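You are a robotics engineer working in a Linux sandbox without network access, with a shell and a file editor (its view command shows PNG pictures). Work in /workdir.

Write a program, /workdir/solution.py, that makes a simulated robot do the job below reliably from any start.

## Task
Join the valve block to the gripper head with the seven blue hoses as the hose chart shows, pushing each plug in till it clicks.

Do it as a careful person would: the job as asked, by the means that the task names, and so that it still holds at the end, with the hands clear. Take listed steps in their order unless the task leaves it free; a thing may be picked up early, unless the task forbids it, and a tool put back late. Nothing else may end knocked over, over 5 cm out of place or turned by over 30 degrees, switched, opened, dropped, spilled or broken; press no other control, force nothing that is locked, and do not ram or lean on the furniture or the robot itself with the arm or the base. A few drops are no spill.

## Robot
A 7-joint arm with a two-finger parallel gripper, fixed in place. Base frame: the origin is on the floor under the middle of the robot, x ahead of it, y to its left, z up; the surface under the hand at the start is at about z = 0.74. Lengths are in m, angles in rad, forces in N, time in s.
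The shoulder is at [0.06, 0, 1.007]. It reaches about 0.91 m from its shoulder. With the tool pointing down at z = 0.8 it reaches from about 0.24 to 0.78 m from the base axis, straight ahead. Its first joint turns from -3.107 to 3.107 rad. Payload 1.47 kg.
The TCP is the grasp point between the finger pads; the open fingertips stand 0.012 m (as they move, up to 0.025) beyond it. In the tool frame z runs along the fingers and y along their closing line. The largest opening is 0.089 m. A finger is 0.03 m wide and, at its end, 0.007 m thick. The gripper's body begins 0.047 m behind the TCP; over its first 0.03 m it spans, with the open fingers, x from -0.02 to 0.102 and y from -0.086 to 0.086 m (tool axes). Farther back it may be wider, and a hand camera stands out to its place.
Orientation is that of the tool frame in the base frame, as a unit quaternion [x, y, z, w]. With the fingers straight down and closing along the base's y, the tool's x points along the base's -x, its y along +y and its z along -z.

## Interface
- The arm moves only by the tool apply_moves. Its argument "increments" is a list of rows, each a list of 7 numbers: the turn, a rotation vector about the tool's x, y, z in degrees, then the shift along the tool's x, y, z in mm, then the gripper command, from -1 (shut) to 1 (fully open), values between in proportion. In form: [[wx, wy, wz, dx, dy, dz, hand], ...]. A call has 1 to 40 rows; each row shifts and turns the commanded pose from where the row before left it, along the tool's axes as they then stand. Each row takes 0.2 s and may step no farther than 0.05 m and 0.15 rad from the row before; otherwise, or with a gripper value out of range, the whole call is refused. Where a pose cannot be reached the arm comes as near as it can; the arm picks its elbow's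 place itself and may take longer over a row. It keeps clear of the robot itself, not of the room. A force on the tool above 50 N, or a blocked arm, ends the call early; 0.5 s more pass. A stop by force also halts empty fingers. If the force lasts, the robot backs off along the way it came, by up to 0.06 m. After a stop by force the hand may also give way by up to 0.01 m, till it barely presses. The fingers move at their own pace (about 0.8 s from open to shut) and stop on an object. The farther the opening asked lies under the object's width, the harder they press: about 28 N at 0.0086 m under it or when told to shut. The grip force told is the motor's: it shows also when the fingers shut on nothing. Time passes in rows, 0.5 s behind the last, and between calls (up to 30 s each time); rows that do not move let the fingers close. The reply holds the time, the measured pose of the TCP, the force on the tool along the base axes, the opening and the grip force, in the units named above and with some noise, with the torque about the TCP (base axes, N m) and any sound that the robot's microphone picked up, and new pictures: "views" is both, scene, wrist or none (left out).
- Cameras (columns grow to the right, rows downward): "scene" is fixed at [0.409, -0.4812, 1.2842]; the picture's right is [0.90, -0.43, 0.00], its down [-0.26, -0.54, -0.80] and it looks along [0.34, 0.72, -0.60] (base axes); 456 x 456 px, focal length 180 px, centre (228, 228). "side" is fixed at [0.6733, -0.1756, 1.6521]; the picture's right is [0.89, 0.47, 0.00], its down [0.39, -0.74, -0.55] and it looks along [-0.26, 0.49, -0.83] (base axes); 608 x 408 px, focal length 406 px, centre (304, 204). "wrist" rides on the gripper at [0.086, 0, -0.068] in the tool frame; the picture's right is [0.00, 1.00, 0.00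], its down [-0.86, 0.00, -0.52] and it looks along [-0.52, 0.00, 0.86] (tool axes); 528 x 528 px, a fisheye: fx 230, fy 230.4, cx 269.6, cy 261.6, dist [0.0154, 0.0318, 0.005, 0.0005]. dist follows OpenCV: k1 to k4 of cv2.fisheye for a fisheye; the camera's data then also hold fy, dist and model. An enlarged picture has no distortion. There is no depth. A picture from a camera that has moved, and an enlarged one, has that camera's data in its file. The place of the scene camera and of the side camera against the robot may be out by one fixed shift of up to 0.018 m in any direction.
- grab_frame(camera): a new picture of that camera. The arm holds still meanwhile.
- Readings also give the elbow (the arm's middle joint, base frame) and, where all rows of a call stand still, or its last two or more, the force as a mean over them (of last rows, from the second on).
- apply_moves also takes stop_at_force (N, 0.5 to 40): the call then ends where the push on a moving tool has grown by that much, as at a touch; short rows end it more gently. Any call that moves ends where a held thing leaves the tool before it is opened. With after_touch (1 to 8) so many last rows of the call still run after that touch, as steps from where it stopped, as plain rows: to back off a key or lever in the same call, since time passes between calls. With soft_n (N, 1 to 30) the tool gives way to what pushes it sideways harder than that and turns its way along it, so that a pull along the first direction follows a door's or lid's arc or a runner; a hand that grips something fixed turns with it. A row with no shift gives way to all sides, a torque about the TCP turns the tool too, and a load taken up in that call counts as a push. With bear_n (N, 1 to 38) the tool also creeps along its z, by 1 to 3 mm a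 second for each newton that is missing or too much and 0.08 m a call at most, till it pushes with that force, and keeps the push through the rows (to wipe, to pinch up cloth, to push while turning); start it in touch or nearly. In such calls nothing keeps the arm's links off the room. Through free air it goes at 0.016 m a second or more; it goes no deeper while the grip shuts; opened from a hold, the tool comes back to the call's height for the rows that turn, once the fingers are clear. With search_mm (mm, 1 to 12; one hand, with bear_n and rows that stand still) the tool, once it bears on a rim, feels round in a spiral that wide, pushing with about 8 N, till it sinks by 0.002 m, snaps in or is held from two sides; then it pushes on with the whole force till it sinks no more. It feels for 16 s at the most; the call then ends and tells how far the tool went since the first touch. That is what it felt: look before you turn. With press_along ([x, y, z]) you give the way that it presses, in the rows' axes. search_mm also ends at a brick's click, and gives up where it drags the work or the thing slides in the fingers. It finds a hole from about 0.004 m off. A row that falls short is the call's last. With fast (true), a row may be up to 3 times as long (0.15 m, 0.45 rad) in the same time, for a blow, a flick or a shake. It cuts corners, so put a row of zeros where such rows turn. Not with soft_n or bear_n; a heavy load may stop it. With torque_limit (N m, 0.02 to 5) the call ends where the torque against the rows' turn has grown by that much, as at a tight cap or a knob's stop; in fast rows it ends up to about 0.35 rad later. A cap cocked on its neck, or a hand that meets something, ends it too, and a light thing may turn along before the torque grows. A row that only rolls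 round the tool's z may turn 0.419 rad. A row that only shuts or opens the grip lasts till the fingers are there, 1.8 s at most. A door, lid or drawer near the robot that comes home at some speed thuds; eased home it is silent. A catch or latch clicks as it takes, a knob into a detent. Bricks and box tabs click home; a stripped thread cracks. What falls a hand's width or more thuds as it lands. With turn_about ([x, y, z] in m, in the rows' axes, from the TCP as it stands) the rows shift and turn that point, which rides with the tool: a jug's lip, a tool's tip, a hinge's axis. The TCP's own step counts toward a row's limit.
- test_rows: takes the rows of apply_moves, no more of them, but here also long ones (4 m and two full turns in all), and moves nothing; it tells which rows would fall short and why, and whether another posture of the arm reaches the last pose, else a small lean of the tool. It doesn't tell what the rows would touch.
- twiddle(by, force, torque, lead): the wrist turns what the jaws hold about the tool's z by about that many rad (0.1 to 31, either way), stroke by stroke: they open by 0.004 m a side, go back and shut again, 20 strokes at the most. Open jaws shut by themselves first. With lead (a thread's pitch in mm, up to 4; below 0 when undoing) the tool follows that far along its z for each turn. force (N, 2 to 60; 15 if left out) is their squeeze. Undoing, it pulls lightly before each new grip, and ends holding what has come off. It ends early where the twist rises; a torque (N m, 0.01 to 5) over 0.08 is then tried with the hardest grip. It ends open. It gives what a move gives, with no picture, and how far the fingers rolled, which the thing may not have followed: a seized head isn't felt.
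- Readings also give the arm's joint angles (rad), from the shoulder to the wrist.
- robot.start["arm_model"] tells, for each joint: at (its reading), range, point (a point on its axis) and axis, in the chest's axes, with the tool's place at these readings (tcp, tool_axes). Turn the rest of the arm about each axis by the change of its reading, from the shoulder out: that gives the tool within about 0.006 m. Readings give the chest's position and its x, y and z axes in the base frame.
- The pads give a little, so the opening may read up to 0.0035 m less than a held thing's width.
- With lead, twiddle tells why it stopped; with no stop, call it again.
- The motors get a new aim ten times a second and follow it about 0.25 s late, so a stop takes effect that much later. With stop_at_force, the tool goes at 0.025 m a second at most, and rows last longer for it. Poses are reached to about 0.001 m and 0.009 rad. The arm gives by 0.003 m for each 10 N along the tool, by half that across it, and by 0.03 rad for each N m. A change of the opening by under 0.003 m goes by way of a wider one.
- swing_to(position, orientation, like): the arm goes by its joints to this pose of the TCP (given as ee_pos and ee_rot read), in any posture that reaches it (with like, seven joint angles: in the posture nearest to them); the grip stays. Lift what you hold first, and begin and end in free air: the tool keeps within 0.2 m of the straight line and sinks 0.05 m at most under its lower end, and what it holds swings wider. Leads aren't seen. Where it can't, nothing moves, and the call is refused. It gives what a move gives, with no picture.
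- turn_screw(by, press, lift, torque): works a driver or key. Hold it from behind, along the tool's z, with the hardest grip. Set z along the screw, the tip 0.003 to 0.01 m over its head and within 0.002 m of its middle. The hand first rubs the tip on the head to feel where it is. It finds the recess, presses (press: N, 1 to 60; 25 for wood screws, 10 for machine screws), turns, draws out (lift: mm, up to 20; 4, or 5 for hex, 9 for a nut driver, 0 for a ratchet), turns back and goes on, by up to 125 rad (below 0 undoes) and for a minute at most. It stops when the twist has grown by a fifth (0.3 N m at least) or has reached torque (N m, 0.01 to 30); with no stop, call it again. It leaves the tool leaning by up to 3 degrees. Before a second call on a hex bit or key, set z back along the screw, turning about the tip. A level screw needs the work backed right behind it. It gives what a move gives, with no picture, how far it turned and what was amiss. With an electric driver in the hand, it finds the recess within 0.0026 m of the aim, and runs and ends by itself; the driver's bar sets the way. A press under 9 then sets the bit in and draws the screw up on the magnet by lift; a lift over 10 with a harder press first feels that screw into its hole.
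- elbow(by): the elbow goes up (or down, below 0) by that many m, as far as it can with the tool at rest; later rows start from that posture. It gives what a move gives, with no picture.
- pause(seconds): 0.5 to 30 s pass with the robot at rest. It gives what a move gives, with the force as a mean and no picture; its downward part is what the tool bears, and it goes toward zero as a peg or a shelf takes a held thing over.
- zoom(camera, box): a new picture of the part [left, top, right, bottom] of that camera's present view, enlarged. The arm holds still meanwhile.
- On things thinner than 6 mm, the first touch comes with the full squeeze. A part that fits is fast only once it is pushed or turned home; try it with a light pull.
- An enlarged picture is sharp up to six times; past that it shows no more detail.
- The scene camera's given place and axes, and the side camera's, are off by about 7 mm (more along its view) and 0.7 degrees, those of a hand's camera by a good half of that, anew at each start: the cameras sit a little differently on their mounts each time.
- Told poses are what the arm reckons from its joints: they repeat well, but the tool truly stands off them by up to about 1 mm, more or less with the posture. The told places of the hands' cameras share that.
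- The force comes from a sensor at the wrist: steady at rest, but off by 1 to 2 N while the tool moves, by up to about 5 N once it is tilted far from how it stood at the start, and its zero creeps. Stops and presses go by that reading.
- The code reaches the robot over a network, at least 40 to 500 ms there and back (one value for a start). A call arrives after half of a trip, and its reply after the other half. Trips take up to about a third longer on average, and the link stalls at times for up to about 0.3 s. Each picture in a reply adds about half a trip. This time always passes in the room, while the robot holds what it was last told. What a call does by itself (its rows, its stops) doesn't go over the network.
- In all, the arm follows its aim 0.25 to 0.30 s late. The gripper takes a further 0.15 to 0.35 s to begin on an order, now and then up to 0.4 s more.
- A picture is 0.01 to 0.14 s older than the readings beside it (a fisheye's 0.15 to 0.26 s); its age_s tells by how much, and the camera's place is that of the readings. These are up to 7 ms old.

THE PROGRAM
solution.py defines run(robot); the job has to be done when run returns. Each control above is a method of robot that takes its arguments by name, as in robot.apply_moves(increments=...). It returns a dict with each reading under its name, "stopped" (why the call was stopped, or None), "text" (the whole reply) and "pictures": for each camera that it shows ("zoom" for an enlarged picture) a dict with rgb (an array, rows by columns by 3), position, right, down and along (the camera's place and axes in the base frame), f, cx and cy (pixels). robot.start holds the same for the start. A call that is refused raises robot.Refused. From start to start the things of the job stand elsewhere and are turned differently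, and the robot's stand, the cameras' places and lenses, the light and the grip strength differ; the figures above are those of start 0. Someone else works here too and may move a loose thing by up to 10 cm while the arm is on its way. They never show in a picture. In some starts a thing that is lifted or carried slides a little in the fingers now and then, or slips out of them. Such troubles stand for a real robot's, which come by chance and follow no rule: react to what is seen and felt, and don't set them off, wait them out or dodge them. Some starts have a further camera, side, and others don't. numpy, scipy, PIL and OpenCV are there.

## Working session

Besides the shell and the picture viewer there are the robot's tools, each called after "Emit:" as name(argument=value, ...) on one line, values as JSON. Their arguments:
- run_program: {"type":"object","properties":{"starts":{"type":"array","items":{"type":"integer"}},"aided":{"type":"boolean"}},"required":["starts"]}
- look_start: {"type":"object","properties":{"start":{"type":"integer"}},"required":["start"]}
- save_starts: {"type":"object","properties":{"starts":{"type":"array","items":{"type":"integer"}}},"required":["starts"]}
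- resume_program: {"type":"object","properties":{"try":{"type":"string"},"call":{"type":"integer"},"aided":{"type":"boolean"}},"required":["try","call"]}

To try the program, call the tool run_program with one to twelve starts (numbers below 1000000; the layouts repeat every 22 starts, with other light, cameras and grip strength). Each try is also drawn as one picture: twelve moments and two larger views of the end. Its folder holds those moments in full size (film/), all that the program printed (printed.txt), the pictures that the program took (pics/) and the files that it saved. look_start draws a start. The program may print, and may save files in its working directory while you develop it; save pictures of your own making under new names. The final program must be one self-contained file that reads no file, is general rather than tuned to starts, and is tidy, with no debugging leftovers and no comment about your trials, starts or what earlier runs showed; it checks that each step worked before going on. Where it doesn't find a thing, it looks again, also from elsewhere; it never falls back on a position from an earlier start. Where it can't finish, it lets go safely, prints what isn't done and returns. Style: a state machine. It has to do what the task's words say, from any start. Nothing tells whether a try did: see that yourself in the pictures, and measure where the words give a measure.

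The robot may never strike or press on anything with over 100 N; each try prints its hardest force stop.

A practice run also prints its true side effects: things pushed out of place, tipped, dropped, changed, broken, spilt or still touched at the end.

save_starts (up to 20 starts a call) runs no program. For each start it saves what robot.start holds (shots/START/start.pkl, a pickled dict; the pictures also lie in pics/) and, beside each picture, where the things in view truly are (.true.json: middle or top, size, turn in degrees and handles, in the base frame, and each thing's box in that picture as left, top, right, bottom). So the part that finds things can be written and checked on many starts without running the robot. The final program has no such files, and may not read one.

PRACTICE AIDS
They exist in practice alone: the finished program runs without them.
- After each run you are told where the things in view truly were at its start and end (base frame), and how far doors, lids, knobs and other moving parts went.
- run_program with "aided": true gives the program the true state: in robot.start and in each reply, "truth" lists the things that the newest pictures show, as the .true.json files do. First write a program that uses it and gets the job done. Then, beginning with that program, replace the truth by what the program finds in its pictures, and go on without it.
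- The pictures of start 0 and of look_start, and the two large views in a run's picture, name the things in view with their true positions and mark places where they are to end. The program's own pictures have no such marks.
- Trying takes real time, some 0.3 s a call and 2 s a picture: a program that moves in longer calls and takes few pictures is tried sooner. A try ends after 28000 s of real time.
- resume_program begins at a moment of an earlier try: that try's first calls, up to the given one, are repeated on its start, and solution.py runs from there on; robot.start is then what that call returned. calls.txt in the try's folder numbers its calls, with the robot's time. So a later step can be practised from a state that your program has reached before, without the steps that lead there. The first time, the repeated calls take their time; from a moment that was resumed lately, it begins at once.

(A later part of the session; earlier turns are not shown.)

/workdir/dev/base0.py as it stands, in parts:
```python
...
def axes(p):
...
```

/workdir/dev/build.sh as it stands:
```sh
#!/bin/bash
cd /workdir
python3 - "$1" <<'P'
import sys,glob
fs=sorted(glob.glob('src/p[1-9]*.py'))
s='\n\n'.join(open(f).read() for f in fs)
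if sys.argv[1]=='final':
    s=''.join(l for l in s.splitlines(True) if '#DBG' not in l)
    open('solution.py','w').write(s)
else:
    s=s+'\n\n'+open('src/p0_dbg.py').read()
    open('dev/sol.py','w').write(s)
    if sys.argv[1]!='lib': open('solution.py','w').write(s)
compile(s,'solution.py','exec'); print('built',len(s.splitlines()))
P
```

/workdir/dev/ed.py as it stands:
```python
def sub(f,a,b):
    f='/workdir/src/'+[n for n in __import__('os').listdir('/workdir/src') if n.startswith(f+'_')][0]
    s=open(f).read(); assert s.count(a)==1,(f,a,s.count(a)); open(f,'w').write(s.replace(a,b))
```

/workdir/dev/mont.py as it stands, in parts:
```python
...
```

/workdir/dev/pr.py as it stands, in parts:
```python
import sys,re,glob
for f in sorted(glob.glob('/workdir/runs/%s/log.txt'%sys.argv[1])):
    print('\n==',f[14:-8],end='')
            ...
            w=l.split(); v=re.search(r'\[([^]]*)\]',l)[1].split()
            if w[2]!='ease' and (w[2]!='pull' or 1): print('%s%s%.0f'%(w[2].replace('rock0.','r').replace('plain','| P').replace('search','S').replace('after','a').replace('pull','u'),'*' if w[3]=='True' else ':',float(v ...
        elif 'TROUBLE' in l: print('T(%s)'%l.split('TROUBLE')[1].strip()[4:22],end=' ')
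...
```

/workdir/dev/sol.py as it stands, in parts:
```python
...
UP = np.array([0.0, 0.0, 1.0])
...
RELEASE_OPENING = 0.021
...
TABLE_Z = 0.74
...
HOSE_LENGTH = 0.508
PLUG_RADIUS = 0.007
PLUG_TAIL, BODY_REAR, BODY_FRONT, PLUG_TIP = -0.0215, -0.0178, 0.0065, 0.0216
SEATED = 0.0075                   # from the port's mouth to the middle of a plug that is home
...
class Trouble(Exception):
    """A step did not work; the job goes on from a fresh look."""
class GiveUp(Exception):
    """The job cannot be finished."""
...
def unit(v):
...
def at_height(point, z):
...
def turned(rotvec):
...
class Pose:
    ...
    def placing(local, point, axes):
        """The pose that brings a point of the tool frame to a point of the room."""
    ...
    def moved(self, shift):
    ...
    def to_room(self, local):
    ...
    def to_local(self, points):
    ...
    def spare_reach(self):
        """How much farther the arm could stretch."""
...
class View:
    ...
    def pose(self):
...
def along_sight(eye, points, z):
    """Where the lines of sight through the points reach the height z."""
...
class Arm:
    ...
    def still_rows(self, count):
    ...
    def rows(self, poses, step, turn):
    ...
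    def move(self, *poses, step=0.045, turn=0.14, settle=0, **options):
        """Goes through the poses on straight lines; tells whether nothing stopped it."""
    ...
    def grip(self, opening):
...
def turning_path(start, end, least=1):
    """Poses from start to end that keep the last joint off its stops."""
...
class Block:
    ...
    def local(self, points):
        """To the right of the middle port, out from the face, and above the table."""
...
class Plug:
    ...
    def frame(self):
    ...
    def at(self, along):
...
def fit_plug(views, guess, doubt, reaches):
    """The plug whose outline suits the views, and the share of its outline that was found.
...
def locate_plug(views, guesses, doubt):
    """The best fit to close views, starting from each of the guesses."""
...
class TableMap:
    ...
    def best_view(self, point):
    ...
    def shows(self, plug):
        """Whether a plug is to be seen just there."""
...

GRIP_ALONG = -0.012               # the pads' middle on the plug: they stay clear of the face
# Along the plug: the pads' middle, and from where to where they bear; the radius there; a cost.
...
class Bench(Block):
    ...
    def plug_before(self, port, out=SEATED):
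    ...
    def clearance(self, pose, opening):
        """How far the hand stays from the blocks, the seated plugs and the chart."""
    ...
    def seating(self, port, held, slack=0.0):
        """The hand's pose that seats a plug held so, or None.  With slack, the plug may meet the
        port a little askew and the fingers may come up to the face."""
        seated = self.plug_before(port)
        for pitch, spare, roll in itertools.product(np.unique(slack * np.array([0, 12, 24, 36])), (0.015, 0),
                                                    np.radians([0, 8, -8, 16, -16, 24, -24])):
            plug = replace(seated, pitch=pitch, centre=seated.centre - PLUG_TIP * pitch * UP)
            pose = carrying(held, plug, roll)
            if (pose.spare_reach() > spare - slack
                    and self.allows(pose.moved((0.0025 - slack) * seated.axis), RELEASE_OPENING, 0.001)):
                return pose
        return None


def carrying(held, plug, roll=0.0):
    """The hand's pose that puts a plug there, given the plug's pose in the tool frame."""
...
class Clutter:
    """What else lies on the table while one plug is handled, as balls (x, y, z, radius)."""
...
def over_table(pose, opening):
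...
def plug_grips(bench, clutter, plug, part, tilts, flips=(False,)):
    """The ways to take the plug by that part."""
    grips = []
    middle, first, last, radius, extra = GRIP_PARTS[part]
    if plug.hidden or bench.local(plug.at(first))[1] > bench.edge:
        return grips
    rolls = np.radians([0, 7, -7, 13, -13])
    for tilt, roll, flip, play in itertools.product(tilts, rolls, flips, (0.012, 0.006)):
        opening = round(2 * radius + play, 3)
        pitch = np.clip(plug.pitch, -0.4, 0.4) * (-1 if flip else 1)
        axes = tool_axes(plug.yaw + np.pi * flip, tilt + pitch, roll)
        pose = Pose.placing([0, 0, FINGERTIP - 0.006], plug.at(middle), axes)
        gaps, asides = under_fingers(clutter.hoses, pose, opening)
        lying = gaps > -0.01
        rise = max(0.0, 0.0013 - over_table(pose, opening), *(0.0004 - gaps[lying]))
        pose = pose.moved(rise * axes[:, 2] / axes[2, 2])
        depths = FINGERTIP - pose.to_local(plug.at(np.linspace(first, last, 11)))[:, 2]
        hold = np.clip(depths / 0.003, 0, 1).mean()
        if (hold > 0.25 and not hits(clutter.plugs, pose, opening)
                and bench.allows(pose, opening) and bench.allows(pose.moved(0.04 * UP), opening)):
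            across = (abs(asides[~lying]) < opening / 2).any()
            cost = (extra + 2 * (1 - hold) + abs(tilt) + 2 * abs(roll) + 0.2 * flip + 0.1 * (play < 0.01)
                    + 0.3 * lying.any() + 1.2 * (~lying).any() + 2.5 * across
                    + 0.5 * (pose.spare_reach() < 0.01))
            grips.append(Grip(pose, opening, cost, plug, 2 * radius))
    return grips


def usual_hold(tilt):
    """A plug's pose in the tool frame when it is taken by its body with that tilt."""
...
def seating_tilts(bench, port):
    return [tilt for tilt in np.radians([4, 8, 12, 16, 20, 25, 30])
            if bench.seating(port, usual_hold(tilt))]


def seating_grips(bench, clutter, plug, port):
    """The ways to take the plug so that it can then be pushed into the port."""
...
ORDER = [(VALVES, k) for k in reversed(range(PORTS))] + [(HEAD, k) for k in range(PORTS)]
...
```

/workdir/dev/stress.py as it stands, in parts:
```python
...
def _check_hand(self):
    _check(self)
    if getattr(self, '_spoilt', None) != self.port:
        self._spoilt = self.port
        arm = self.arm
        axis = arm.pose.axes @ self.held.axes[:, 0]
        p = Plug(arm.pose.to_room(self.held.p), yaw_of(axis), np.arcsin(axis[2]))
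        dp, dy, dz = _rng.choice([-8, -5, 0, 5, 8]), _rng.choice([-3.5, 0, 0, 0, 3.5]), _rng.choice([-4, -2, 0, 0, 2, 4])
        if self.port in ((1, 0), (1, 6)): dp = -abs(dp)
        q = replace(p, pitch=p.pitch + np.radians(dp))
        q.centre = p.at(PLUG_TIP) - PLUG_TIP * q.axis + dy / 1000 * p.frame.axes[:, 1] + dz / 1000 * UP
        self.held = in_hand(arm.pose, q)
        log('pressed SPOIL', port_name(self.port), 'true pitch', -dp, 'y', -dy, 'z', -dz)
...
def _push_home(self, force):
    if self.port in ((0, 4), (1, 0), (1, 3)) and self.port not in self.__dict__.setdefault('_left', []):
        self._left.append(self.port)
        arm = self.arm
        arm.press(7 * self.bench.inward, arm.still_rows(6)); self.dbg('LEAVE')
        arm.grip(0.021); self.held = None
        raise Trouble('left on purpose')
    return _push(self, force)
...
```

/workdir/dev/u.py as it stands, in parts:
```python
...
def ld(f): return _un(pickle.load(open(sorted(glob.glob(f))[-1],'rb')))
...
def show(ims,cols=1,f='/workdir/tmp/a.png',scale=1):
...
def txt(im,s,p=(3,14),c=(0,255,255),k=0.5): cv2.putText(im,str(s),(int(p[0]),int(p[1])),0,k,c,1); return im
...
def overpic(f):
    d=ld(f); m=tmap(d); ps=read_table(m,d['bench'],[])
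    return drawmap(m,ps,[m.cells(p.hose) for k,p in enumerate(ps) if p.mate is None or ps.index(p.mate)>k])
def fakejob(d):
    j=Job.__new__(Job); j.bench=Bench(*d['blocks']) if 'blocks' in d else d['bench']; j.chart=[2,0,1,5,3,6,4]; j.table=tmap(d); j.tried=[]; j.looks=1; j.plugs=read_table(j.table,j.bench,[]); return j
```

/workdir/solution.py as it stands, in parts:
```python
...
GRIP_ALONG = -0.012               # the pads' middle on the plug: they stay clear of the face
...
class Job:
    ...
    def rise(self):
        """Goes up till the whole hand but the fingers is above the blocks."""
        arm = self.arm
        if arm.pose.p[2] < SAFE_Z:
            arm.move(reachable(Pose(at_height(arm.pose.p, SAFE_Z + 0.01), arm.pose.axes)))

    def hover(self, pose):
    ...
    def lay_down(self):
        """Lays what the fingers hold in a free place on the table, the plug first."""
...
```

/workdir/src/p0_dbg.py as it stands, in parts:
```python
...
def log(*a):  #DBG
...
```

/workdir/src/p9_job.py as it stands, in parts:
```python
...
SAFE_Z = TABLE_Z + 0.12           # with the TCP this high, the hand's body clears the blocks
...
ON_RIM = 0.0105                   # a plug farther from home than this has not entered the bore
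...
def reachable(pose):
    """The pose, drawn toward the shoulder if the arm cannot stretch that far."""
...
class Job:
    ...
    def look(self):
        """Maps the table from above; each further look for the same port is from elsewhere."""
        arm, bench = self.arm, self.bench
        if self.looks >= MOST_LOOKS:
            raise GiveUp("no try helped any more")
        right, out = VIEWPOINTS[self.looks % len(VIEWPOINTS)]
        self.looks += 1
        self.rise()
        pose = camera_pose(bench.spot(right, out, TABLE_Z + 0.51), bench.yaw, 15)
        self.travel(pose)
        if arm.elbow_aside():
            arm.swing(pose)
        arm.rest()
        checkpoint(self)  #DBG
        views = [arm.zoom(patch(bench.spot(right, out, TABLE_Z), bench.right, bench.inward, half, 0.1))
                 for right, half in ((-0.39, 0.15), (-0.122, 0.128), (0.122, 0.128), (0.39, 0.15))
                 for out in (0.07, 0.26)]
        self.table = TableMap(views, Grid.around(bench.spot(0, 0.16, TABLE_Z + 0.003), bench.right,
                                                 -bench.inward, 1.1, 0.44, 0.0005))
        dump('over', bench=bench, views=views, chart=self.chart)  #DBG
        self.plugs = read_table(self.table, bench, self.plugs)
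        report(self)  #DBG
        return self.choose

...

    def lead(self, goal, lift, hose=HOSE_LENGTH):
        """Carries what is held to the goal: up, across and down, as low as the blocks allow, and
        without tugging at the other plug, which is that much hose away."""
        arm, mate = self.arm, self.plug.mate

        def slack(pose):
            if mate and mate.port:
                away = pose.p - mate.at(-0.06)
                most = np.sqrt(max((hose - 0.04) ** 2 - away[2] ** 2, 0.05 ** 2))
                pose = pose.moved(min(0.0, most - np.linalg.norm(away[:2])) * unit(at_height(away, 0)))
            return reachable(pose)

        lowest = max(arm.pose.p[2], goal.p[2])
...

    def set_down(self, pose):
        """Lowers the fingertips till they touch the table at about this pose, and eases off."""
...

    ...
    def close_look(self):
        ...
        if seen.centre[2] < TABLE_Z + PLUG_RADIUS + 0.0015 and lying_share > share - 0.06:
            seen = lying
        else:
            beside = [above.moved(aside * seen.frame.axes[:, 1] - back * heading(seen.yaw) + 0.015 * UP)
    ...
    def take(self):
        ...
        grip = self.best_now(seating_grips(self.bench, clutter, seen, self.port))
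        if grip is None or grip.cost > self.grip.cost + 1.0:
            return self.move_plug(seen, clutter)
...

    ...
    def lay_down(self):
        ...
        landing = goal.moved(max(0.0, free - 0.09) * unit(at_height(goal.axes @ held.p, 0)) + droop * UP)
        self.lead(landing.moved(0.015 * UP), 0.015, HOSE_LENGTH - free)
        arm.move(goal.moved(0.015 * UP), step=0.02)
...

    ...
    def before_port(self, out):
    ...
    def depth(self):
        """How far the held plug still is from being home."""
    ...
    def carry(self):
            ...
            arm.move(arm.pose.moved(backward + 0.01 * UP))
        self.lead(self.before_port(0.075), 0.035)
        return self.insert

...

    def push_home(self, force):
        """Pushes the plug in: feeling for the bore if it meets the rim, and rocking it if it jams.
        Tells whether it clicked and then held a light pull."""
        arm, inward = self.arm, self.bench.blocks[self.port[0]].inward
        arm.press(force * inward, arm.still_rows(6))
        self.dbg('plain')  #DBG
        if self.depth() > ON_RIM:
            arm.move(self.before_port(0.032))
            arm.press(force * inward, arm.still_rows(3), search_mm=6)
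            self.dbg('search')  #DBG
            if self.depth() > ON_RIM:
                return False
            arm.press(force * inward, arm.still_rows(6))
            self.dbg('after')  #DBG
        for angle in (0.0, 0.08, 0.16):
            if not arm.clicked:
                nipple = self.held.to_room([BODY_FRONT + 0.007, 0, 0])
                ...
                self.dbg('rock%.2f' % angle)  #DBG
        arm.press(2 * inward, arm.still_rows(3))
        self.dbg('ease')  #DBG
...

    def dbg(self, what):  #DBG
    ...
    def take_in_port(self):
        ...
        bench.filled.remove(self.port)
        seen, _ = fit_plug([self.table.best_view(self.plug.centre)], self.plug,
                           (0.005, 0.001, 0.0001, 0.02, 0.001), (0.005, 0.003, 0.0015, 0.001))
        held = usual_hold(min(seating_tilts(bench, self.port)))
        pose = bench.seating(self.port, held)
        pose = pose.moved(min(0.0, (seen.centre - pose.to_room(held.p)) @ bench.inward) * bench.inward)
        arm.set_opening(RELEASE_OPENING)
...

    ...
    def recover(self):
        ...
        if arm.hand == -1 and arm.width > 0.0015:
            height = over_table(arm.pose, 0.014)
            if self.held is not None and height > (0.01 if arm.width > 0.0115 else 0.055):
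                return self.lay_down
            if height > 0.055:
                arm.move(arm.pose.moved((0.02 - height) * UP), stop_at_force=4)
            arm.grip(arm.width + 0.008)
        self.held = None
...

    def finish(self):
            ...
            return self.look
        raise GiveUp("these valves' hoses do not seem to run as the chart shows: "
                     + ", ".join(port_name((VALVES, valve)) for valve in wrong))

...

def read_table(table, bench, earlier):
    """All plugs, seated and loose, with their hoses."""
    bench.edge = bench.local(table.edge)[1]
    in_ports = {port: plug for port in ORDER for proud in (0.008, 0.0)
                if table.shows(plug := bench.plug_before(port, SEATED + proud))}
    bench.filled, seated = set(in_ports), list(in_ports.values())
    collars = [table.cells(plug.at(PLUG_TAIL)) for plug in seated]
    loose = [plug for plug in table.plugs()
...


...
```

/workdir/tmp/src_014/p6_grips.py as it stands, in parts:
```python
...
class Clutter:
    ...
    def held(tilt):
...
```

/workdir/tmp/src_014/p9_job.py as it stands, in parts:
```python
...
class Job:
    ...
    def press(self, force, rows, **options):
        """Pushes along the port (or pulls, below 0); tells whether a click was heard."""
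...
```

```bash
cd /workdir && n=$(grep -n "WANT G" runs/016_start24/log.txt | head -1 | cut -d: -f1); sed -n "$((n-12)),$((n+8))p" runs/016_start24/log.txt | cut -c1-175; cat dev/ov.py dev/t14.py
```

```text
 2356 CHECKPOINT t 1416.7000
 2356 DUMP d135_state.pkl
 2363 DUMP d136_over.pkl
 2364 plugs 13 1 [(1.0, 0.77)]
 2364   HOSE 7 E len 0.512 cost 0.1 sure 18.2 alone 11.1
 2364   HOSE 6 (0.309 0.124  -66) len 0.505 cost 0.1 sure 21.7 alone 14.6
 2364   HOSE 5 D len 0.506 cost 1.4 sure 13.4 alone 7.4
 2364   HOSE 4 F len 0.520 cost 1.1 sure 21.2 alone 15.2
 2364   HOSE 3 B len 0.513 cost 0.1 sure 18.6 alone 12.6
 2364   HOSE 2 A len 0.513 cost 0.5 sure 14.7 alone 8.7
 2364   HOSE 1 C len 0.510 cost 1.1 sure 18.0 alone 12.0
 2364 STATE choose
 2364 WANT G [0.3089 0.1239 0.007 ] 21.6659
 2364 STATE take
 2366    . 1423.5000 [ 0.1586 -0.5372  0.8703] F [ 1.5  0.6 -1.6] w 0.0355 [-1.1  0.2 -0.2  2.1 -0.2  0.6  0.7]   
 2367    . 1425.0000 [ 0.1588 -0.5363  0.8151] F [ 1.7   0.2  -1.92] w 0.0355 [-1.1  0.4 -0.2  2.2 -0.2  0.4  0.8]   
 2368 hover fit 0.8370 [ 0.0005 -0.0004 -0.0017] [ 0.6276 -1.5014]
 2368 DUMP d137_hover.pkl
 2368 grip 0.0000 0.0260 [-0.2225  0.    ] 0.0013
 2369    . 1427.4000 [ 0.1587 -0.5363  0.8143] F [ 1.76  0.55 -1.82] w 0.0255 [-1.1  0.4 -0.2  2.2 -0.2  0.4  0.8]   
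 2370    . 1428.8000 [ 0.1572 -0.5433  0.7846] F [ 1.3  0.8 -1.2] w 0.0255 [-1.3  0.5 -0.1  1.9  0.   0.7  0.5]   
from u import *
# usage: ov.py cols scale run:idx ...   (idx = k-th overview of the run, negative from the end)
ims=[]
for a in sys.argv[3:]:
    r,k=a.split(':'); f=sorted(glob.glob('/workdir/runs/%s/d*_over.pkl'%r.replace('_','_start')))[int(k)]
    ims.append(txt(overpic(f),a+' '+f[-13:-9],(10,40),k=1.3))
show(ims,int(sys.argv[1]),scale=float(sys.argv[2]))
from u import *
# t14.py run:idx ... -> what choose does
for a in sys.argv[1:]:
    r,k=a.split(':'); f=sorted(glob.glob('/workdir/runs/%s/d*_over.pkl'%r.replace('_','_start')))[int(k)]
    print('=====',a); j=fakejob(ld(f)); t=time.time(); s=j.choose(); b=j.bench
    print(s.__name__,'%.1fs'%(time.time()-t),end=' ')
    if s.__name__.startswith('shift'):
        g=j.grip; held=in_hand(g.pose,g.plug); t=time.time()
        p=resting_place(b,j.clutter,j.plug,held,g.pose.twist(),b.filled if j.plug is j.wanted else b.filled|{j.port},[g.plug.centre])
        print('grip at',b.local(g.pose.p),g.width,'d %.3f'%held.p[0],'->',p and b.local(p.centre),p and round(np.degrees(wrap(p.yaw-b.yaw))),'%.1fs'%(time.time()-t),end='')
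    print()
```

```bash
cd /workdir && n=$(grep -n "WANT G" runs/016_start24/log.txt | head -1 | cut -d: -f1); sed -n "$((n)),\$p" runs/016_start24/log.txt | grep "WANT\|STATE take\|shift\|grip\|lay down\|two views" | head -24 | cut -c1-150; cd dev; ls ../runs/016_start15/*over.pkl | grep -n "d083\|$(ls ../runs/016_start15/*over.pkl | tail -1)"; ls ../runs/016_start24/*over.pkl | grep -n "d110\|d136"
```

```text
 2364 WANT G [0.3089 0.1239 0.007 ] 21.6659
 2364 STATE take
 2368 grip 0.0000 0.0260 [-0.2225  0.    ] 0.0013
 2372 lay down [0.3289 0.15   0.007 ] -79.0112 0.0122
 2390 WANT G [0.3285 0.1503 0.007 ] 9.8376
 2391 STATE take
 2395 grip 0.0000 0.0260 [-0.1757  0.    ] 0.0013
 2398 lay down [0.3285 0.12   0.007 ] -73.2096 0.0121
 2421 WANT G [0.3273 0.1211 0.007 ] 15.9986
 2421 STATE take
 2425 grip 0.0000 0.0260 [-0.311  0.   ] 0.0013
 2428 lay down [0.3273 0.09   0.007 ] -66.7490 0.0118
 2447 WANT G [0.3282 0.0925 0.007 ] 11.1899
 2447 STATE take
 2451 grip 0.0000 0.0260 [-0.2368  0.    ] 0.0013
 2454 lay down [0.3082 0.19   0.007 ] -94.1445 0.0121
 2473 WANT G [0.3078 0.192  0.007 ] 14.8252
 2473 STATE take
 2478 grip 0.0000 0.0260 [-0.1759  0.    ] 0.0013
 2481 lay down [0.2878 0.22   0.007 ] -99.4389 0.0116
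 2500 WANT G [0.2894 0.2218 0.007 ] 20.9022
 2500 STATE take
 2504 grip 0.0000 0.0260 [-0.1404  0.    ] 0.0013
 2507 lay down [0.2694 0.25   0.007 ] -109.4194 0.0125
41:../runs/016_start15/d083_over.pkl
105:../runs/016_start15/d193_over.pkl
60:../runs/016_start24/d110_over.pkl
74:../runs/016_start24/d136_over.pkl
```

```bash
cd /workdir; dev/build.sh dev; cat > dev/t17.py <<'E'
from u import *
for r in ('014_start22','014_start42','016_start24','016_start17'):
    d=ld('/workdir/runs/%s/d001_state.pkl'%r); b=d['bench']
    for port in ((1,0),(1,1),(1,5),(1,6),(1,3),(0,3)):
        b.filled=set(ORDER[:ORDER.index(port)])
        print(r,port)
        for tilt in (-4,0,4,8,12,16):
            row=[]
            for roll in (-40,-32,-24,-16,-8,0,8,16,24,32,40):
                p=b.plug_before(port); pose=carrying(usual_hold(np.radians(tilt)),p,np.radians(roll)).moved(0.0025*p.axis)
                row.append('%5.1f%s'%(1000*b.clearance(pose,RELEASE_OPENING),' ' if pose.spare_reach()>0 else 'x'))
            print('  %3d'%tilt,*row)
    if len(sys.argv)<2: break
E
cd dev; python3 t17.py; python3 ov.py 1 0.55 016_15:40 016_24:59 016_15:-1
```

```text
built 2061
014_start22 (1, 0)
   -4 -13.2   -9.2   -8.0   -8.2   -8.9   -8.4   -7.8  -11.9  -19.1  -21.8  -21.8 
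    0  -6.8   -6.8   -5.9   -5.0   -5.0   -5.0   -5.0   -7.0  -14.5  -23.3  -27.4 
    4  -5.3   -2.0   -4.9   -3.0   -3.0   -3.0   -3.0   -5.4  -10.3  -19.3  -21.6 
    8  -8.6    1.1   -4.0   -4.1   -7.0   -8.2   -5.7   -4.8   -6.4  -15.4  -24.6 
   12 -11.4    0.8   -2.1   -3.4   -2.6   -2.4   -2.0   -3.5   -2.9   -9.9  -21.0 
   16  -9.7    0.2   -1.1   -3.2    1.5    1.5   -2.0   -2.8    0.1   -6.2  -16.6 
014_start22 (1, 1)
   -4  -7.7   -8.5   -7.2  -11.9   -6.6   -3.0   -6.6  -11.9  -19.1  -21.8  -21.8x
    0  -5.0   -7.0   -5.0   -7.0   -4.0   -3.0   -5.0   -7.0  -14.5  -23.3  -27.4 
    4  -3.7   -3.0   -3.0   -5.5   -3.6   -0.2   -0.2   -3.6  -10.3  -19.3  -21.6 
    8  -6.1   -8.6   -7.0   -5.1   -3.5    1.6    1.6   -0.3   -6.4  -15.4  -24.6 
   12  -7.9   -5.5   -8.6   -6.7   -3.9    1.5    1.5    1.5   -2.9   -9.9  -21.0 
   16  -8.0   -4.7   -6.4   -5.6   -4.1    1.5    1.5    1.5    0.1   -6.2  -16.6 
014_start22 (1, 5)
   -4 -21.8  -21.8  -19.1  -11.9   -6.6   -3.0x  -6.6x -11.9x  -7.2x  -8.5x  -7.7x
    0 -27.4  -23.3  -14.5   -7.0   -5.0   -3.0   -4.0x  -7.0x  -5.0x  -7.0x  -5.0x
    4 -21.6  -19.3  -10.3   -3.6   -0.2   -0.2   -3.6   -5.5x  -3.0x  -3.0x  -3.7x
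    8 -24.6  -15.4   -6.4   -0.3    1.6    1.6   -3.5   -5.1   -7.0x  -8.6x  -6.1x
   12 -21.0   -9.9   -2.9    1.5    1.5    1.5   -3.9   -6.7   -8.6x  -5.5x  -7.9x
   16 -16.6   -6.2    0.1    1.5    1.5    1.5   -4.1   -5.6   -6.4   -4.7x  -8.0x
014_start22 (1, 6)
   -4 -21.8  -21.8  -19.1  -11.9   -7.8x  -8.4x  -8.9x  -8.2x  -8.0x  -6.4x  -5.7x
    0 -27.4  -23.3  -14.5   -7.0   -5.0   -5.0x  -5.0x  -5.0x  -5.9x  -5.0x  -5.0x
    4 -21.6  -19.3  -10.3   -5.4   -3.0   -3.0   -3.0x  -3.0x  -4.9x  -0.2x  -0.2x
    8 -24.6  -15.4   -6.4   -4.8   -5.7   -8.2   -7.0   -4.1x  -4.0x   1.6x   1.6x
   12 -21.0   -9.9   -2.9   -3.5   -2.0   -2.4   -2.6   -3.4x  -2.1x   1.5x   1.5x
   16 -16.6   -6.2    0.1   -2.8   -2.0    1.5    1.5   -3.2   -1.1x   1.5x   1.5x
014_start22 (1, 3)
   -4 -21.8  -21.8  -19.1  -11.9   -6.6   -2.5   -6.6  -11.9x -19.1x -21.8x -21.8x
    0 -27.4  -23.3  -14.5   -7.0   -2.2    2.0   -2.2   -7.0  -14.5x -23.3x -27.4x
    4 -21.6  -19.3  -10.3   -3.6    1.8    1.8    1.8   -3.6  -10.3  -19.3x -21.6x
    8 -24.6  -15.4   -6.4   -0.3    1.6    1.6    1.6   -0.3   -6.4  -15.4  -24.6x
   12 -21.0   -9.9   -2.9    1.5    1.5    1.5    1.5    1.5   -2.9   -9.9  -21.0 
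   16 -16.6   -6.2    0.1    1.5    1.5    1.5    1.5    1.5    0.1   -6.2  -16.6 
014_start22 (0, 3)
   -4 -21.8  -21.8  -19.1  -11.9   -6.6   -2.5   -6.6  -11.9  -19.1  -21.8  -21.8 
    0 -27.4  -23.3  -14.5   -7.0   -2.2    2.0   -2.2   -7.0  -14.5  -23.3  -27.4 
    4 -21.6  -19.3  -10.3   -3.6    1.8    1.8    1.8   -3.6  -10.3  -19.3  -21.6 
    8 -24.6  -15.4   -6.4   -0.3    1.6    1.6    1.6   -0.3   -6.4  -15.4  -24.6 
   12 -21.0   -9.9   -2.9    1.5    1.5    1.5    1.5    1.5   -2.9   -9.9  -21.0 
   16 -16.6   -6.2    0.1    1.5    1.5    1.5    1.5    1.5    0.1   -6.2  -16.6 
plugs 11 3 [(0.96, 0.76), (1.0, 0.68)]
plugs 13 1 [(1.0, 0.8)]
plugs 14 0 []
```

View /workdir/tmp/a.png

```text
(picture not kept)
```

```bash
cd /workdir/dev; cat > t18.py <<'E'
from u import *
d=ld('/workdir/runs/016_start24/d136_over.pkl'); j=fakejob(d); b=j.bench
h=ld('/workdir/runs/016_start24/d137_hover.pkl')
p=[p for p in j.plugs if p.port is None][0]; c=Clutter(j.plugs,p)
print(np.degrees(seating_tilts(b,(1,6))))
for q in (p,h['seen']):
    print(q.centre,q.pitch,[(round(g.cost,2),np.degrees(np.arcsin(g.pose.axes[2,:2])).round()) for g in seating_grips(b,c,q,(1,6))])
port=(1,6)
for tilt in (12,16,20):
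    row=[]
    for roll in (-40,-32,-24,-16,-8,0,8,16,24,32,40):
        p=b.plug_before(port); pose=carrying(usual_hold(np.radians(tilt)),p,np.radians(roll)).moved(0.0025*p.axis)
        row.append('%5.1f%s'%(1000*b.clearance(pose,RELEASE_OPENING),' ' if pose.spare_reach()>0 else 'x'))
    print('  %3d'%tilt,*row)
show([txt(overpic(f),f[-26:],(10,40),k=1.3) for f in ('/workdir/runs/016_start15/d083_over.pkl','/workdir/runs/016_start24/d110_over.pkl')],1,scale=0.55)
for r,q in (('15',[0.3479,0.4651,0.7988]),('15',[0.4057,0.4462,0.7691]),('24',[0.2061,-0.6427,0.8224]),('24',[0.1896,-0.6676,0.7682])):
    print(r,ld('/workdir/runs/016_start%s/d001_state.pkl'%r)['bench'].local(np.array(q)))
E
python3 t18.py
```

```text
plugs 13 1 [(1.0, 0.77)]
[16. 20. 25. 30.]
[ 0.1524 -0.5534  0.747 ] -0.004079828123835966 [(np.float64(0.76), array([16., -0.])), (np.float64(0.86), array([16., -0.]))]
[ 0.1528 -0.5542  0.7464] -0.0038834294949041154 []
   12 -20.9   -9.8   -2.9   -3.5   -2.0   -2.3   -2.5   -3.4   -2.1    1.5    1.5 
   16 -16.6   -6.1    0.1   -2.8   -2.0    1.5    1.5   -3.2   -1.1    1.5    1.5 
   20 -10.7   -2.9    1.5   -2.3   -1.7    1.5    1.5   -3.7   -0.4    1.5    1.5 
plugs 7 7 [(0.98, 0.79), (0.91, 0.77)]
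plugs 10 4 [(0.98, 0.75), (0.96, 0.78)]
15 [-0.1078  0.1005  0.0588]
15 [-0.0535  0.0732  0.0291]
24 [0.3336 0.0227 0.0824]
24 [0.3629 0.0167 0.0282]
```

View /workdir/tmp/a.png

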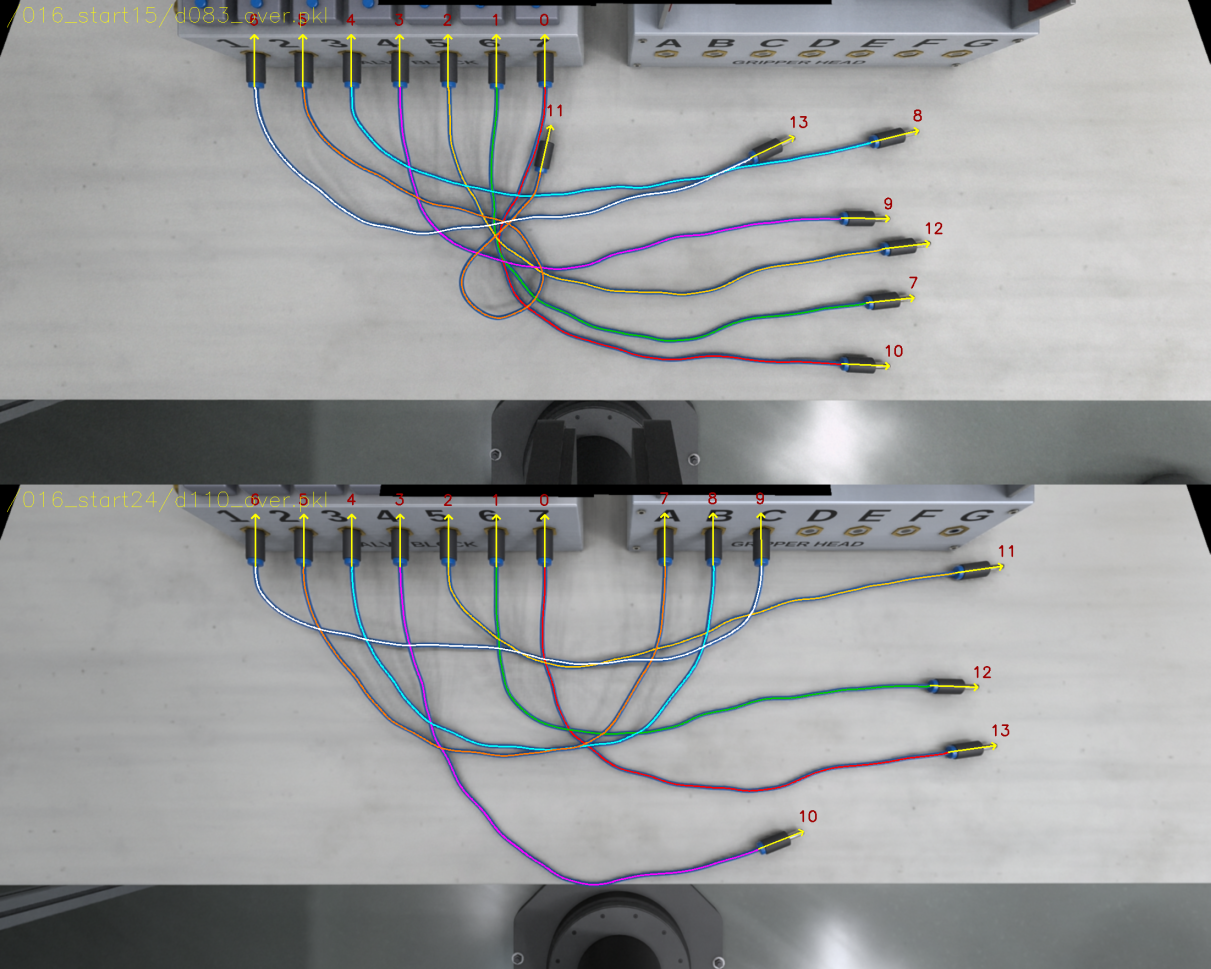

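```bash
cd /workdir; grep -c "left the tool" runs/01[2-6]*/log.txt | grep -v ":0"; grep -h "thud" runs/01[2-6]*/log.txt | head; cd dev && python3 - <<'E'
from ed import sub
s=open('/workdir/src/p9_job.py').read()
def between(a,b): 
    i=s.index(a); return s[i:s.index(b,i)]
sub('p6','GRIP_ALONG = -0.012 ','GRIP_ALONG = -0.011 ')
sub('p6','np.radians([4, 8, 12, 16, 20, 25, 30])','np.radians([7, 9, 12, 16, 20, 25, 30])')
sub('p6','if (hold > 0.25 and','if (hold > 0.18 and')
sub('p6','''            cost = (extra + 2 * (1 - hold) + abs(tilt) + 2 * abs(roll) + 0.2 * flip + 0.1 * (play < 0.01)
                    + 0.3 * lying.any() + 1.2 * (~lying).any() + 2.5 * across
                    + 0.5 * (pose.spare_reach() < 0.01))
''','''            cost = (extra + 2 * (1 - hold) + 10 * max(0.0, 0.28 - hold) + abs(tilt) + 2 * abs(roll)
                    + 0.2 * flip + 0.1 * (play < 0.01) + 0.5 * (pose.spare_reach() < 0.01)
                    + 0.3 * lying.any() + 1.2 * (~lying).any() + 2.5 * across)
''')
sub('p9','''            seen = lying
''','''            seen = replace(lying, pitch=0.0,
                           centre=along_sight(views[0].pose.p, lying.centre, TABLE_Z + PLUG_RADIUS))
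''')
sub('p9','grip.cost > self.grip.cost + 1.0:','grip.cost > self.grip.cost + 0.7 + 0.3 * len(self.tried):')
sub('p9',between('    def lead(self, goal','    def set_down'),'''    def lead(self, held, goal, lift, **options):
        """Carries a plug that is held so to the goal: up, across and down, as low and as straight
        as the blocks allow, and without tugging at the hose's other plug."""
        arm, bench, mate = self.arm, self.bench, self.plug.mate
        hose = HOSE_LENGTH - 0.03 - held.p @ held.axes[:, 0]

        def slack(pose):
            if mate and mate.port:
                away = pose.p - mate.at(-0.06)
                most = np.sqrt(max(hose ** 2 - away[2] ** 2, 0.05 ** 2))
                pose = pose.moved(min(0.0, most - np.linalg.norm(away[:2])) * unit(at_height(away, 0)))
            return reachable(pose)

        def route(z, detour):
            up, over = (slack(Pose(at_height(pose.p, z), pose.axes)) for pose in (arm.pose, goal))
            away = up.moved(-detour * bench.inward)
            return [slack(pose) for pose in (up, *[away] * (detour > 0), *turning_path(away, over, 6), goal)]

        def shortfall(path):
            return sum(max(0.0, 0.005 - bench.clearance(pose, round(arm.width, 3))) ** 2
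                       for leg in itertools.pairwise([arm.pose] + path) for pose in turning_path(*leg, 3))

        lowest = max(arm.pose.p[2], goal.p[2])
        path = min((route(z + lift, detour) for detour in (0.0, 0.05)
                    for z in np.linspace(lowest, max(lowest, SAFE_Z), 4)),
                   key=lambda path: max(shortfall(path), 0.003 ** 2))
        log('lead', shortfall(path), len(path), path[0].p[2])  #DBG
        if not arm.move(*path, step=0.03, settle=1, **options):
            raise Trouble("the arm was stopped on its way")

''')
sub('p9','self.lead(landing.moved(0.015 * UP), 0.015, HOSE_LENGTH - free)','self.lead(held, landing.moved(0.015 * UP), 0.015, stop_at_force=7)')
sub('p9','self.lead(self.before_port(0.075), 0.035)','self.lead(self.held, self.before_port(0.075), 0.035)')
sub('p9',between('    def push_home(self','        arm.press(2 * inward'),'''    def push_home(self, force):
        """Feels the plug into the bore and pushes it home, rocking it if it jams.  Tells whether
        it clicked and then held a light pull."""
        arm, inward = self.arm, self.bench.blocks[self.port[0]].inward
        arm.press(force * inward, arm.still_rows(3), search_mm=5)
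        self.dbg('search')  #DBG
        for angle in (0.0, 0.08, -0.08, 0.15, -0.12):
            nipple = self.held.to_room([BODY_FRONT + 0.007, 0, 0])
            rocked = Pose.placing(nipple, arm.pose.to_room(nipple),
                                  turned(angle * np.cross(inward, UP)) @ arm.pose.axes)
            if angle >= 0 or self.bench.clearance(rocked, 2 * PLUG_RADIUS) > 0:
                arm.press(force * inward, arm.rows([rocked, arm.pose], 0.01, 0.02) + arm.still_rows(4))
                self.dbg('rock%.2f' % angle)  #DBG
            if arm.clicked or self.depth() > ON_RIM:
                break
''')
sub('p9',between('        seen, _ = fit_plug([self.table','        held = usual_hold(min'),'''        seen, _ = locate_plug([self.table.best_view(self.plug.centre)],
                              [bench.plug_before(self.port, SEATED + proud) for proud in (0, 0.005, 0.01)],
                              (0.004, 0.001, 0.0001, 0.02, 0.001))
''')
sub('p9','''            height = over_table(arm.pose, 0.014)
            if self.held is not None and height > (0.01 if arm.width > 0.0115 else 0.055):
                return self.lay_down
            if height > 0.055:
                arm.move(arm.pose.moved((0.02 - height) * UP), stop_at_force=4)
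''','''            height = over_table(arm.pose, 2 * PLUG_RADIUS)
            if height > 0.01:
                if self.held is not None and arm.width > 0.0115:
                    return self.lay_down
                arm.move(arm.pose.moved((0.005 - height) * UP), stop_at_force=3)
''')
sub('p9','''        raise GiveUp("these valves' hoses do not seem to run as the chart shows: "''','''        raise GiveUp("these valves' hoses could not be traced to the ports that the chart shows: "''')
E
sed -i "s/replace('rock0.','r').replace('plain','| P').replace('search','S')/replace('rock0.','r').replace('rock-0.','r-').replace('search','| S')/" pr.py
cd ..; dev/build.sh dev; cd dev; python3 t18.py | head -4 | cut -c1-400; cat > t19.py <<'E'
from u import *
import re
for r in ('016_start24','016_start16'):
    L=open('/workdir/runs/%s/log.txt'%r).read(); i=L.index('STATE take_in_port'); f=re.findall(r'd\d+_over.pkl',L[:i])[-1]
    j=fakejob(ld('/workdir/runs/%s/%s'%(r,f))); b=j.bench; port=[p for p in ORDER if p in b.filled][-1]
    for proud in (0,.005,.01):
        seen,s=locate_plug([j.table.best_view(b.plug_before(port).centre)],[b.plug_before(port,SEATED+proud)],(0.004,0.001,0.0001,0.02,0.001))
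        print(r,port,proud,b.plug_before(port).frame.to_local(seen.centre),s)
E
python3 t19.py
```

```text
runs/014_start35/log.txt:1
runs/014_start42/log.txt:1
runs/016_start15/log.txt:3
  337    . 97.8000 [0.3844 0.4773 0.8093] F [-4.28 -5.2   1.43] w 0.0136 [ 1.3  0.6 -0.4  1.8  0.3  0.8  0. ] snap, thud, thud [0.0074, 0.0078, 0.0009] stopped in row 3: it sank and bears again, or is held from two sides; 
  786    . 355.8000 [ 0.3135 -0.2527  1.1629] F [0.1 0.5 0. ] w 0.0108 [-0.4 -0.6 -0.3  2.1 -0.2  1.4  0.2] thud, thud  
built 2066
plugs 13 1 [(1.0, 0.77)]
[30.]
[ 0.1524 -0.5534  0.747 ] -0.004079828123835966 []
[ 0.1528 -0.5542  0.7464] -0.0038834294949041154 []
plugs 3 12 [(0.94, 0.77), (0.98, 0.44)]
016_start24 (0, 4) 0 [ 0.0003  0.0005 -0.0001] 0.4140132879829758
016_start24 (0, 4) 0.005 [-0.0084  0.0003 -0.0001] 0.7295158336574599
016_start24 (0, 4) 0.01 [-0.0084  0.0002 -0.0001] 0.7203478214630811
plugs 8 6 [(1.0, 0.73), (0.98, 0.77)]
016_start16 (1, 0) 0 [ 0.0018 -0.0003 -0.0001] 0.2828857428040884
016_start16 (1, 0) 0.005 [-0.0054 -0.0001 -0.0001] 0.3604314589348329
016_start16 (1, 0) 0.01 [-0.0107 -0.0001  0.0002] 0.8154959244587764
```

```bash
cd /workdir; grep -l thud runs/01[2-6]*/log.txt; grep -B8 -A3 "left the tool" runs/014_start35/log.txt | cut -c1-190; cd dev && python3 - <<'E'
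from ed import sub
s=open('/workdir/src/p9_job.py').read()
def between(a,b): 
    i=s.index(a); return s[i:s.index(b,i)]
sub('p6','pose.moved((0.0025 - slack) * seated.axis)','pose.moved((0.0015 - slack / 2) * seated.axis)')
sub('p9',between('        seen, _ = locate_plug([self.table','        held = usual_hold(min'),'')
sub('p9','(seen.centre - pose.to_room(held.p)) @ bench.inward','(self.plug.centre - pose.to_room(held.p)) @ bench.inward')
sub('p9',between('    in_ports = {port','    collars = '),'''    seated = [bench.plug_before(port) if port in fast else plug_in_port(table, bench, port) for port in ORDER
              if any(table.shows(bench.plug_before(port, SEATED + proud)) for proud in (0.0, 0.008))]
    bench.filled = {plug.port for plug in seated}
''')
sub('p9','def read_table(table, bench, earlier):','''def plug_in_port(table, bench, port):
    """The plug that shows in this port, as far out as it stands."""
    guesses = [bench.plug_before(port, SEATED + proud) for proud in (0.0, 0.005, 0.01)]
    return locate_plug([table.best_view(guesses[0].centre)], guesses, (0.004, 0.001, 0.0001, 0.02, 0.001))[0]


def read_table(table, bench, fast, earlier):''')
sub('p9','read_table(self.table, bench, self.plugs)','read_table(self.table, bench, self.fast, self.plugs)')
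E
sed -i "s/read_table(m,d\['bench'\],\[\])/read_table(m,d['bench'],d['bench'].filled,[])/; s/j.plugs=read_table(j.table,j.bench,\[\]); return j/j.plugs=read_table(j.table,j.bench,j.bench.filled,[]); j.fast=set(j.bench.filled); return j/" u.py
cd ..; dev/build.sh dev; cd dev; python3 t18.py | head -4 | cut -c1-400
```

```text
runs/013_start19/log.txt
runs/013_start20/log.txt
  468 DUMP d022_hover.pkl
  469 grip 1.9305 0.0180 [-10.2035   0.    ] 0.0013
  469    . 205.3000 [0.2375 0.6103 0.8128] F [-0.42 -0.45  0.29] w 0.0180 [ 1.4  0.8 -0.1  1.3 -0.1  1.1 -1. ]   
  470    . 206.3000 [0.2373 0.6102 0.786 ] F [-0.7 -0.5  0. ] w 0.0180 [ 1.4  0.9 -0.1  1.3 -0.1  1.1 -1. ]   
  471    . 207.7000 [0.2365 0.611  0.769 ] F [-0.5 -0.4  0.5] w 0.0180 [ 1.4  0.9 -0.1  1.3 -0.1  1.  -1. ]   
  473    . 209.3000 [0.2365 0.6111 0.7694] F [-0.69 -0.34  0.71] w 0.0000 [ 1.4  0.9 -0.1  1.3 -0.1  1.  -1. ]   
  473 TROUBLE the plug is not between the fingers
  473 STATE recover
  474    . 210.3000 [0.2345 0.6096 0.7823] F [-0.4 -0.3  1.1] w 0.0000 [ 1.4  0.8 -0.1  1.3 -0.1  1.1 -1. ]   stopped in row 1: the held thing left the tool; the commanded pose is 
  474 STATE look
  475    . 211.4000 [0.2342 0.6086 0.8684] F [-0.8 -0.5 -0.4] w 0.0000 [ 1.4  0.7 -0.1  1.3 -0.1  1.2 -1. ]   
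  477    . 214.8000 [0.39   0.1734 1.1617] F [ 0.  -0.5  0.1] w 0.0000 [ 1.  -0.6 -0.4  2.  -0.2  1.4 -0.1]   
built 2069
plugs 13 1 [(1.0, 0.77)]
[16. 20. 25. 30.]
[ 0.1524 -0.5534  0.747 ] -0.004079828123835966 [(np.float64(0.67), array([16., -0.])), (np.float64(0.77), array([16., -0.])), (np.float64(1.63), array([20.,  0.])), (np.float64(1.73), array([20.,  0.]))]
[ 0.1528 -0.5542  0.7464] -0.0038834294949041154 [(np.float64(1.01), array([16.,  0.])), (np.float64(1.11), array([16.,  0.]))]
```

```bash
cd /workdir/dev && python3 - <<'E'
from ed import sub
sub('p9','''        if arm.pose.p[2] < SAFE_Z:
            arm.move(reachable(Pose(at_height(arm.pose.p, SAFE_Z + 0.01), arm.pose.axes)))
''','''        for _ in range(3):
            if arm.pose.p[2] < SAFE_Z:
                arm.move(reachable(Pose(at_height(arm.pose.p, SAFE_Z + 0.01), arm.pose.axes)))
''')
s=open('stress.py').read()
s=s.replace("if self.port in ((1, 0), (1, 6)): dp = -abs(dp)","if self.port in ((1, 0), (1, 6)): dp = -abs(dp)\n        if self.port in ((0, 4), (1, 0)): dp = dy = dz = 0").replace("((0, 4), (1, 0), (1, 3))","((0, 4), (1, 0))").replace("[-8, -5, 0, 5, 8]","[-8, -5, 0, 5, 5, 8]").replace("arm.press(7 *","arm.press(9 *")
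open('stress.py','w').write(s)
E
cd ..; dev/build.sh dev && cat dev/stress.py >> solution.py
```

```text
built 2070
```

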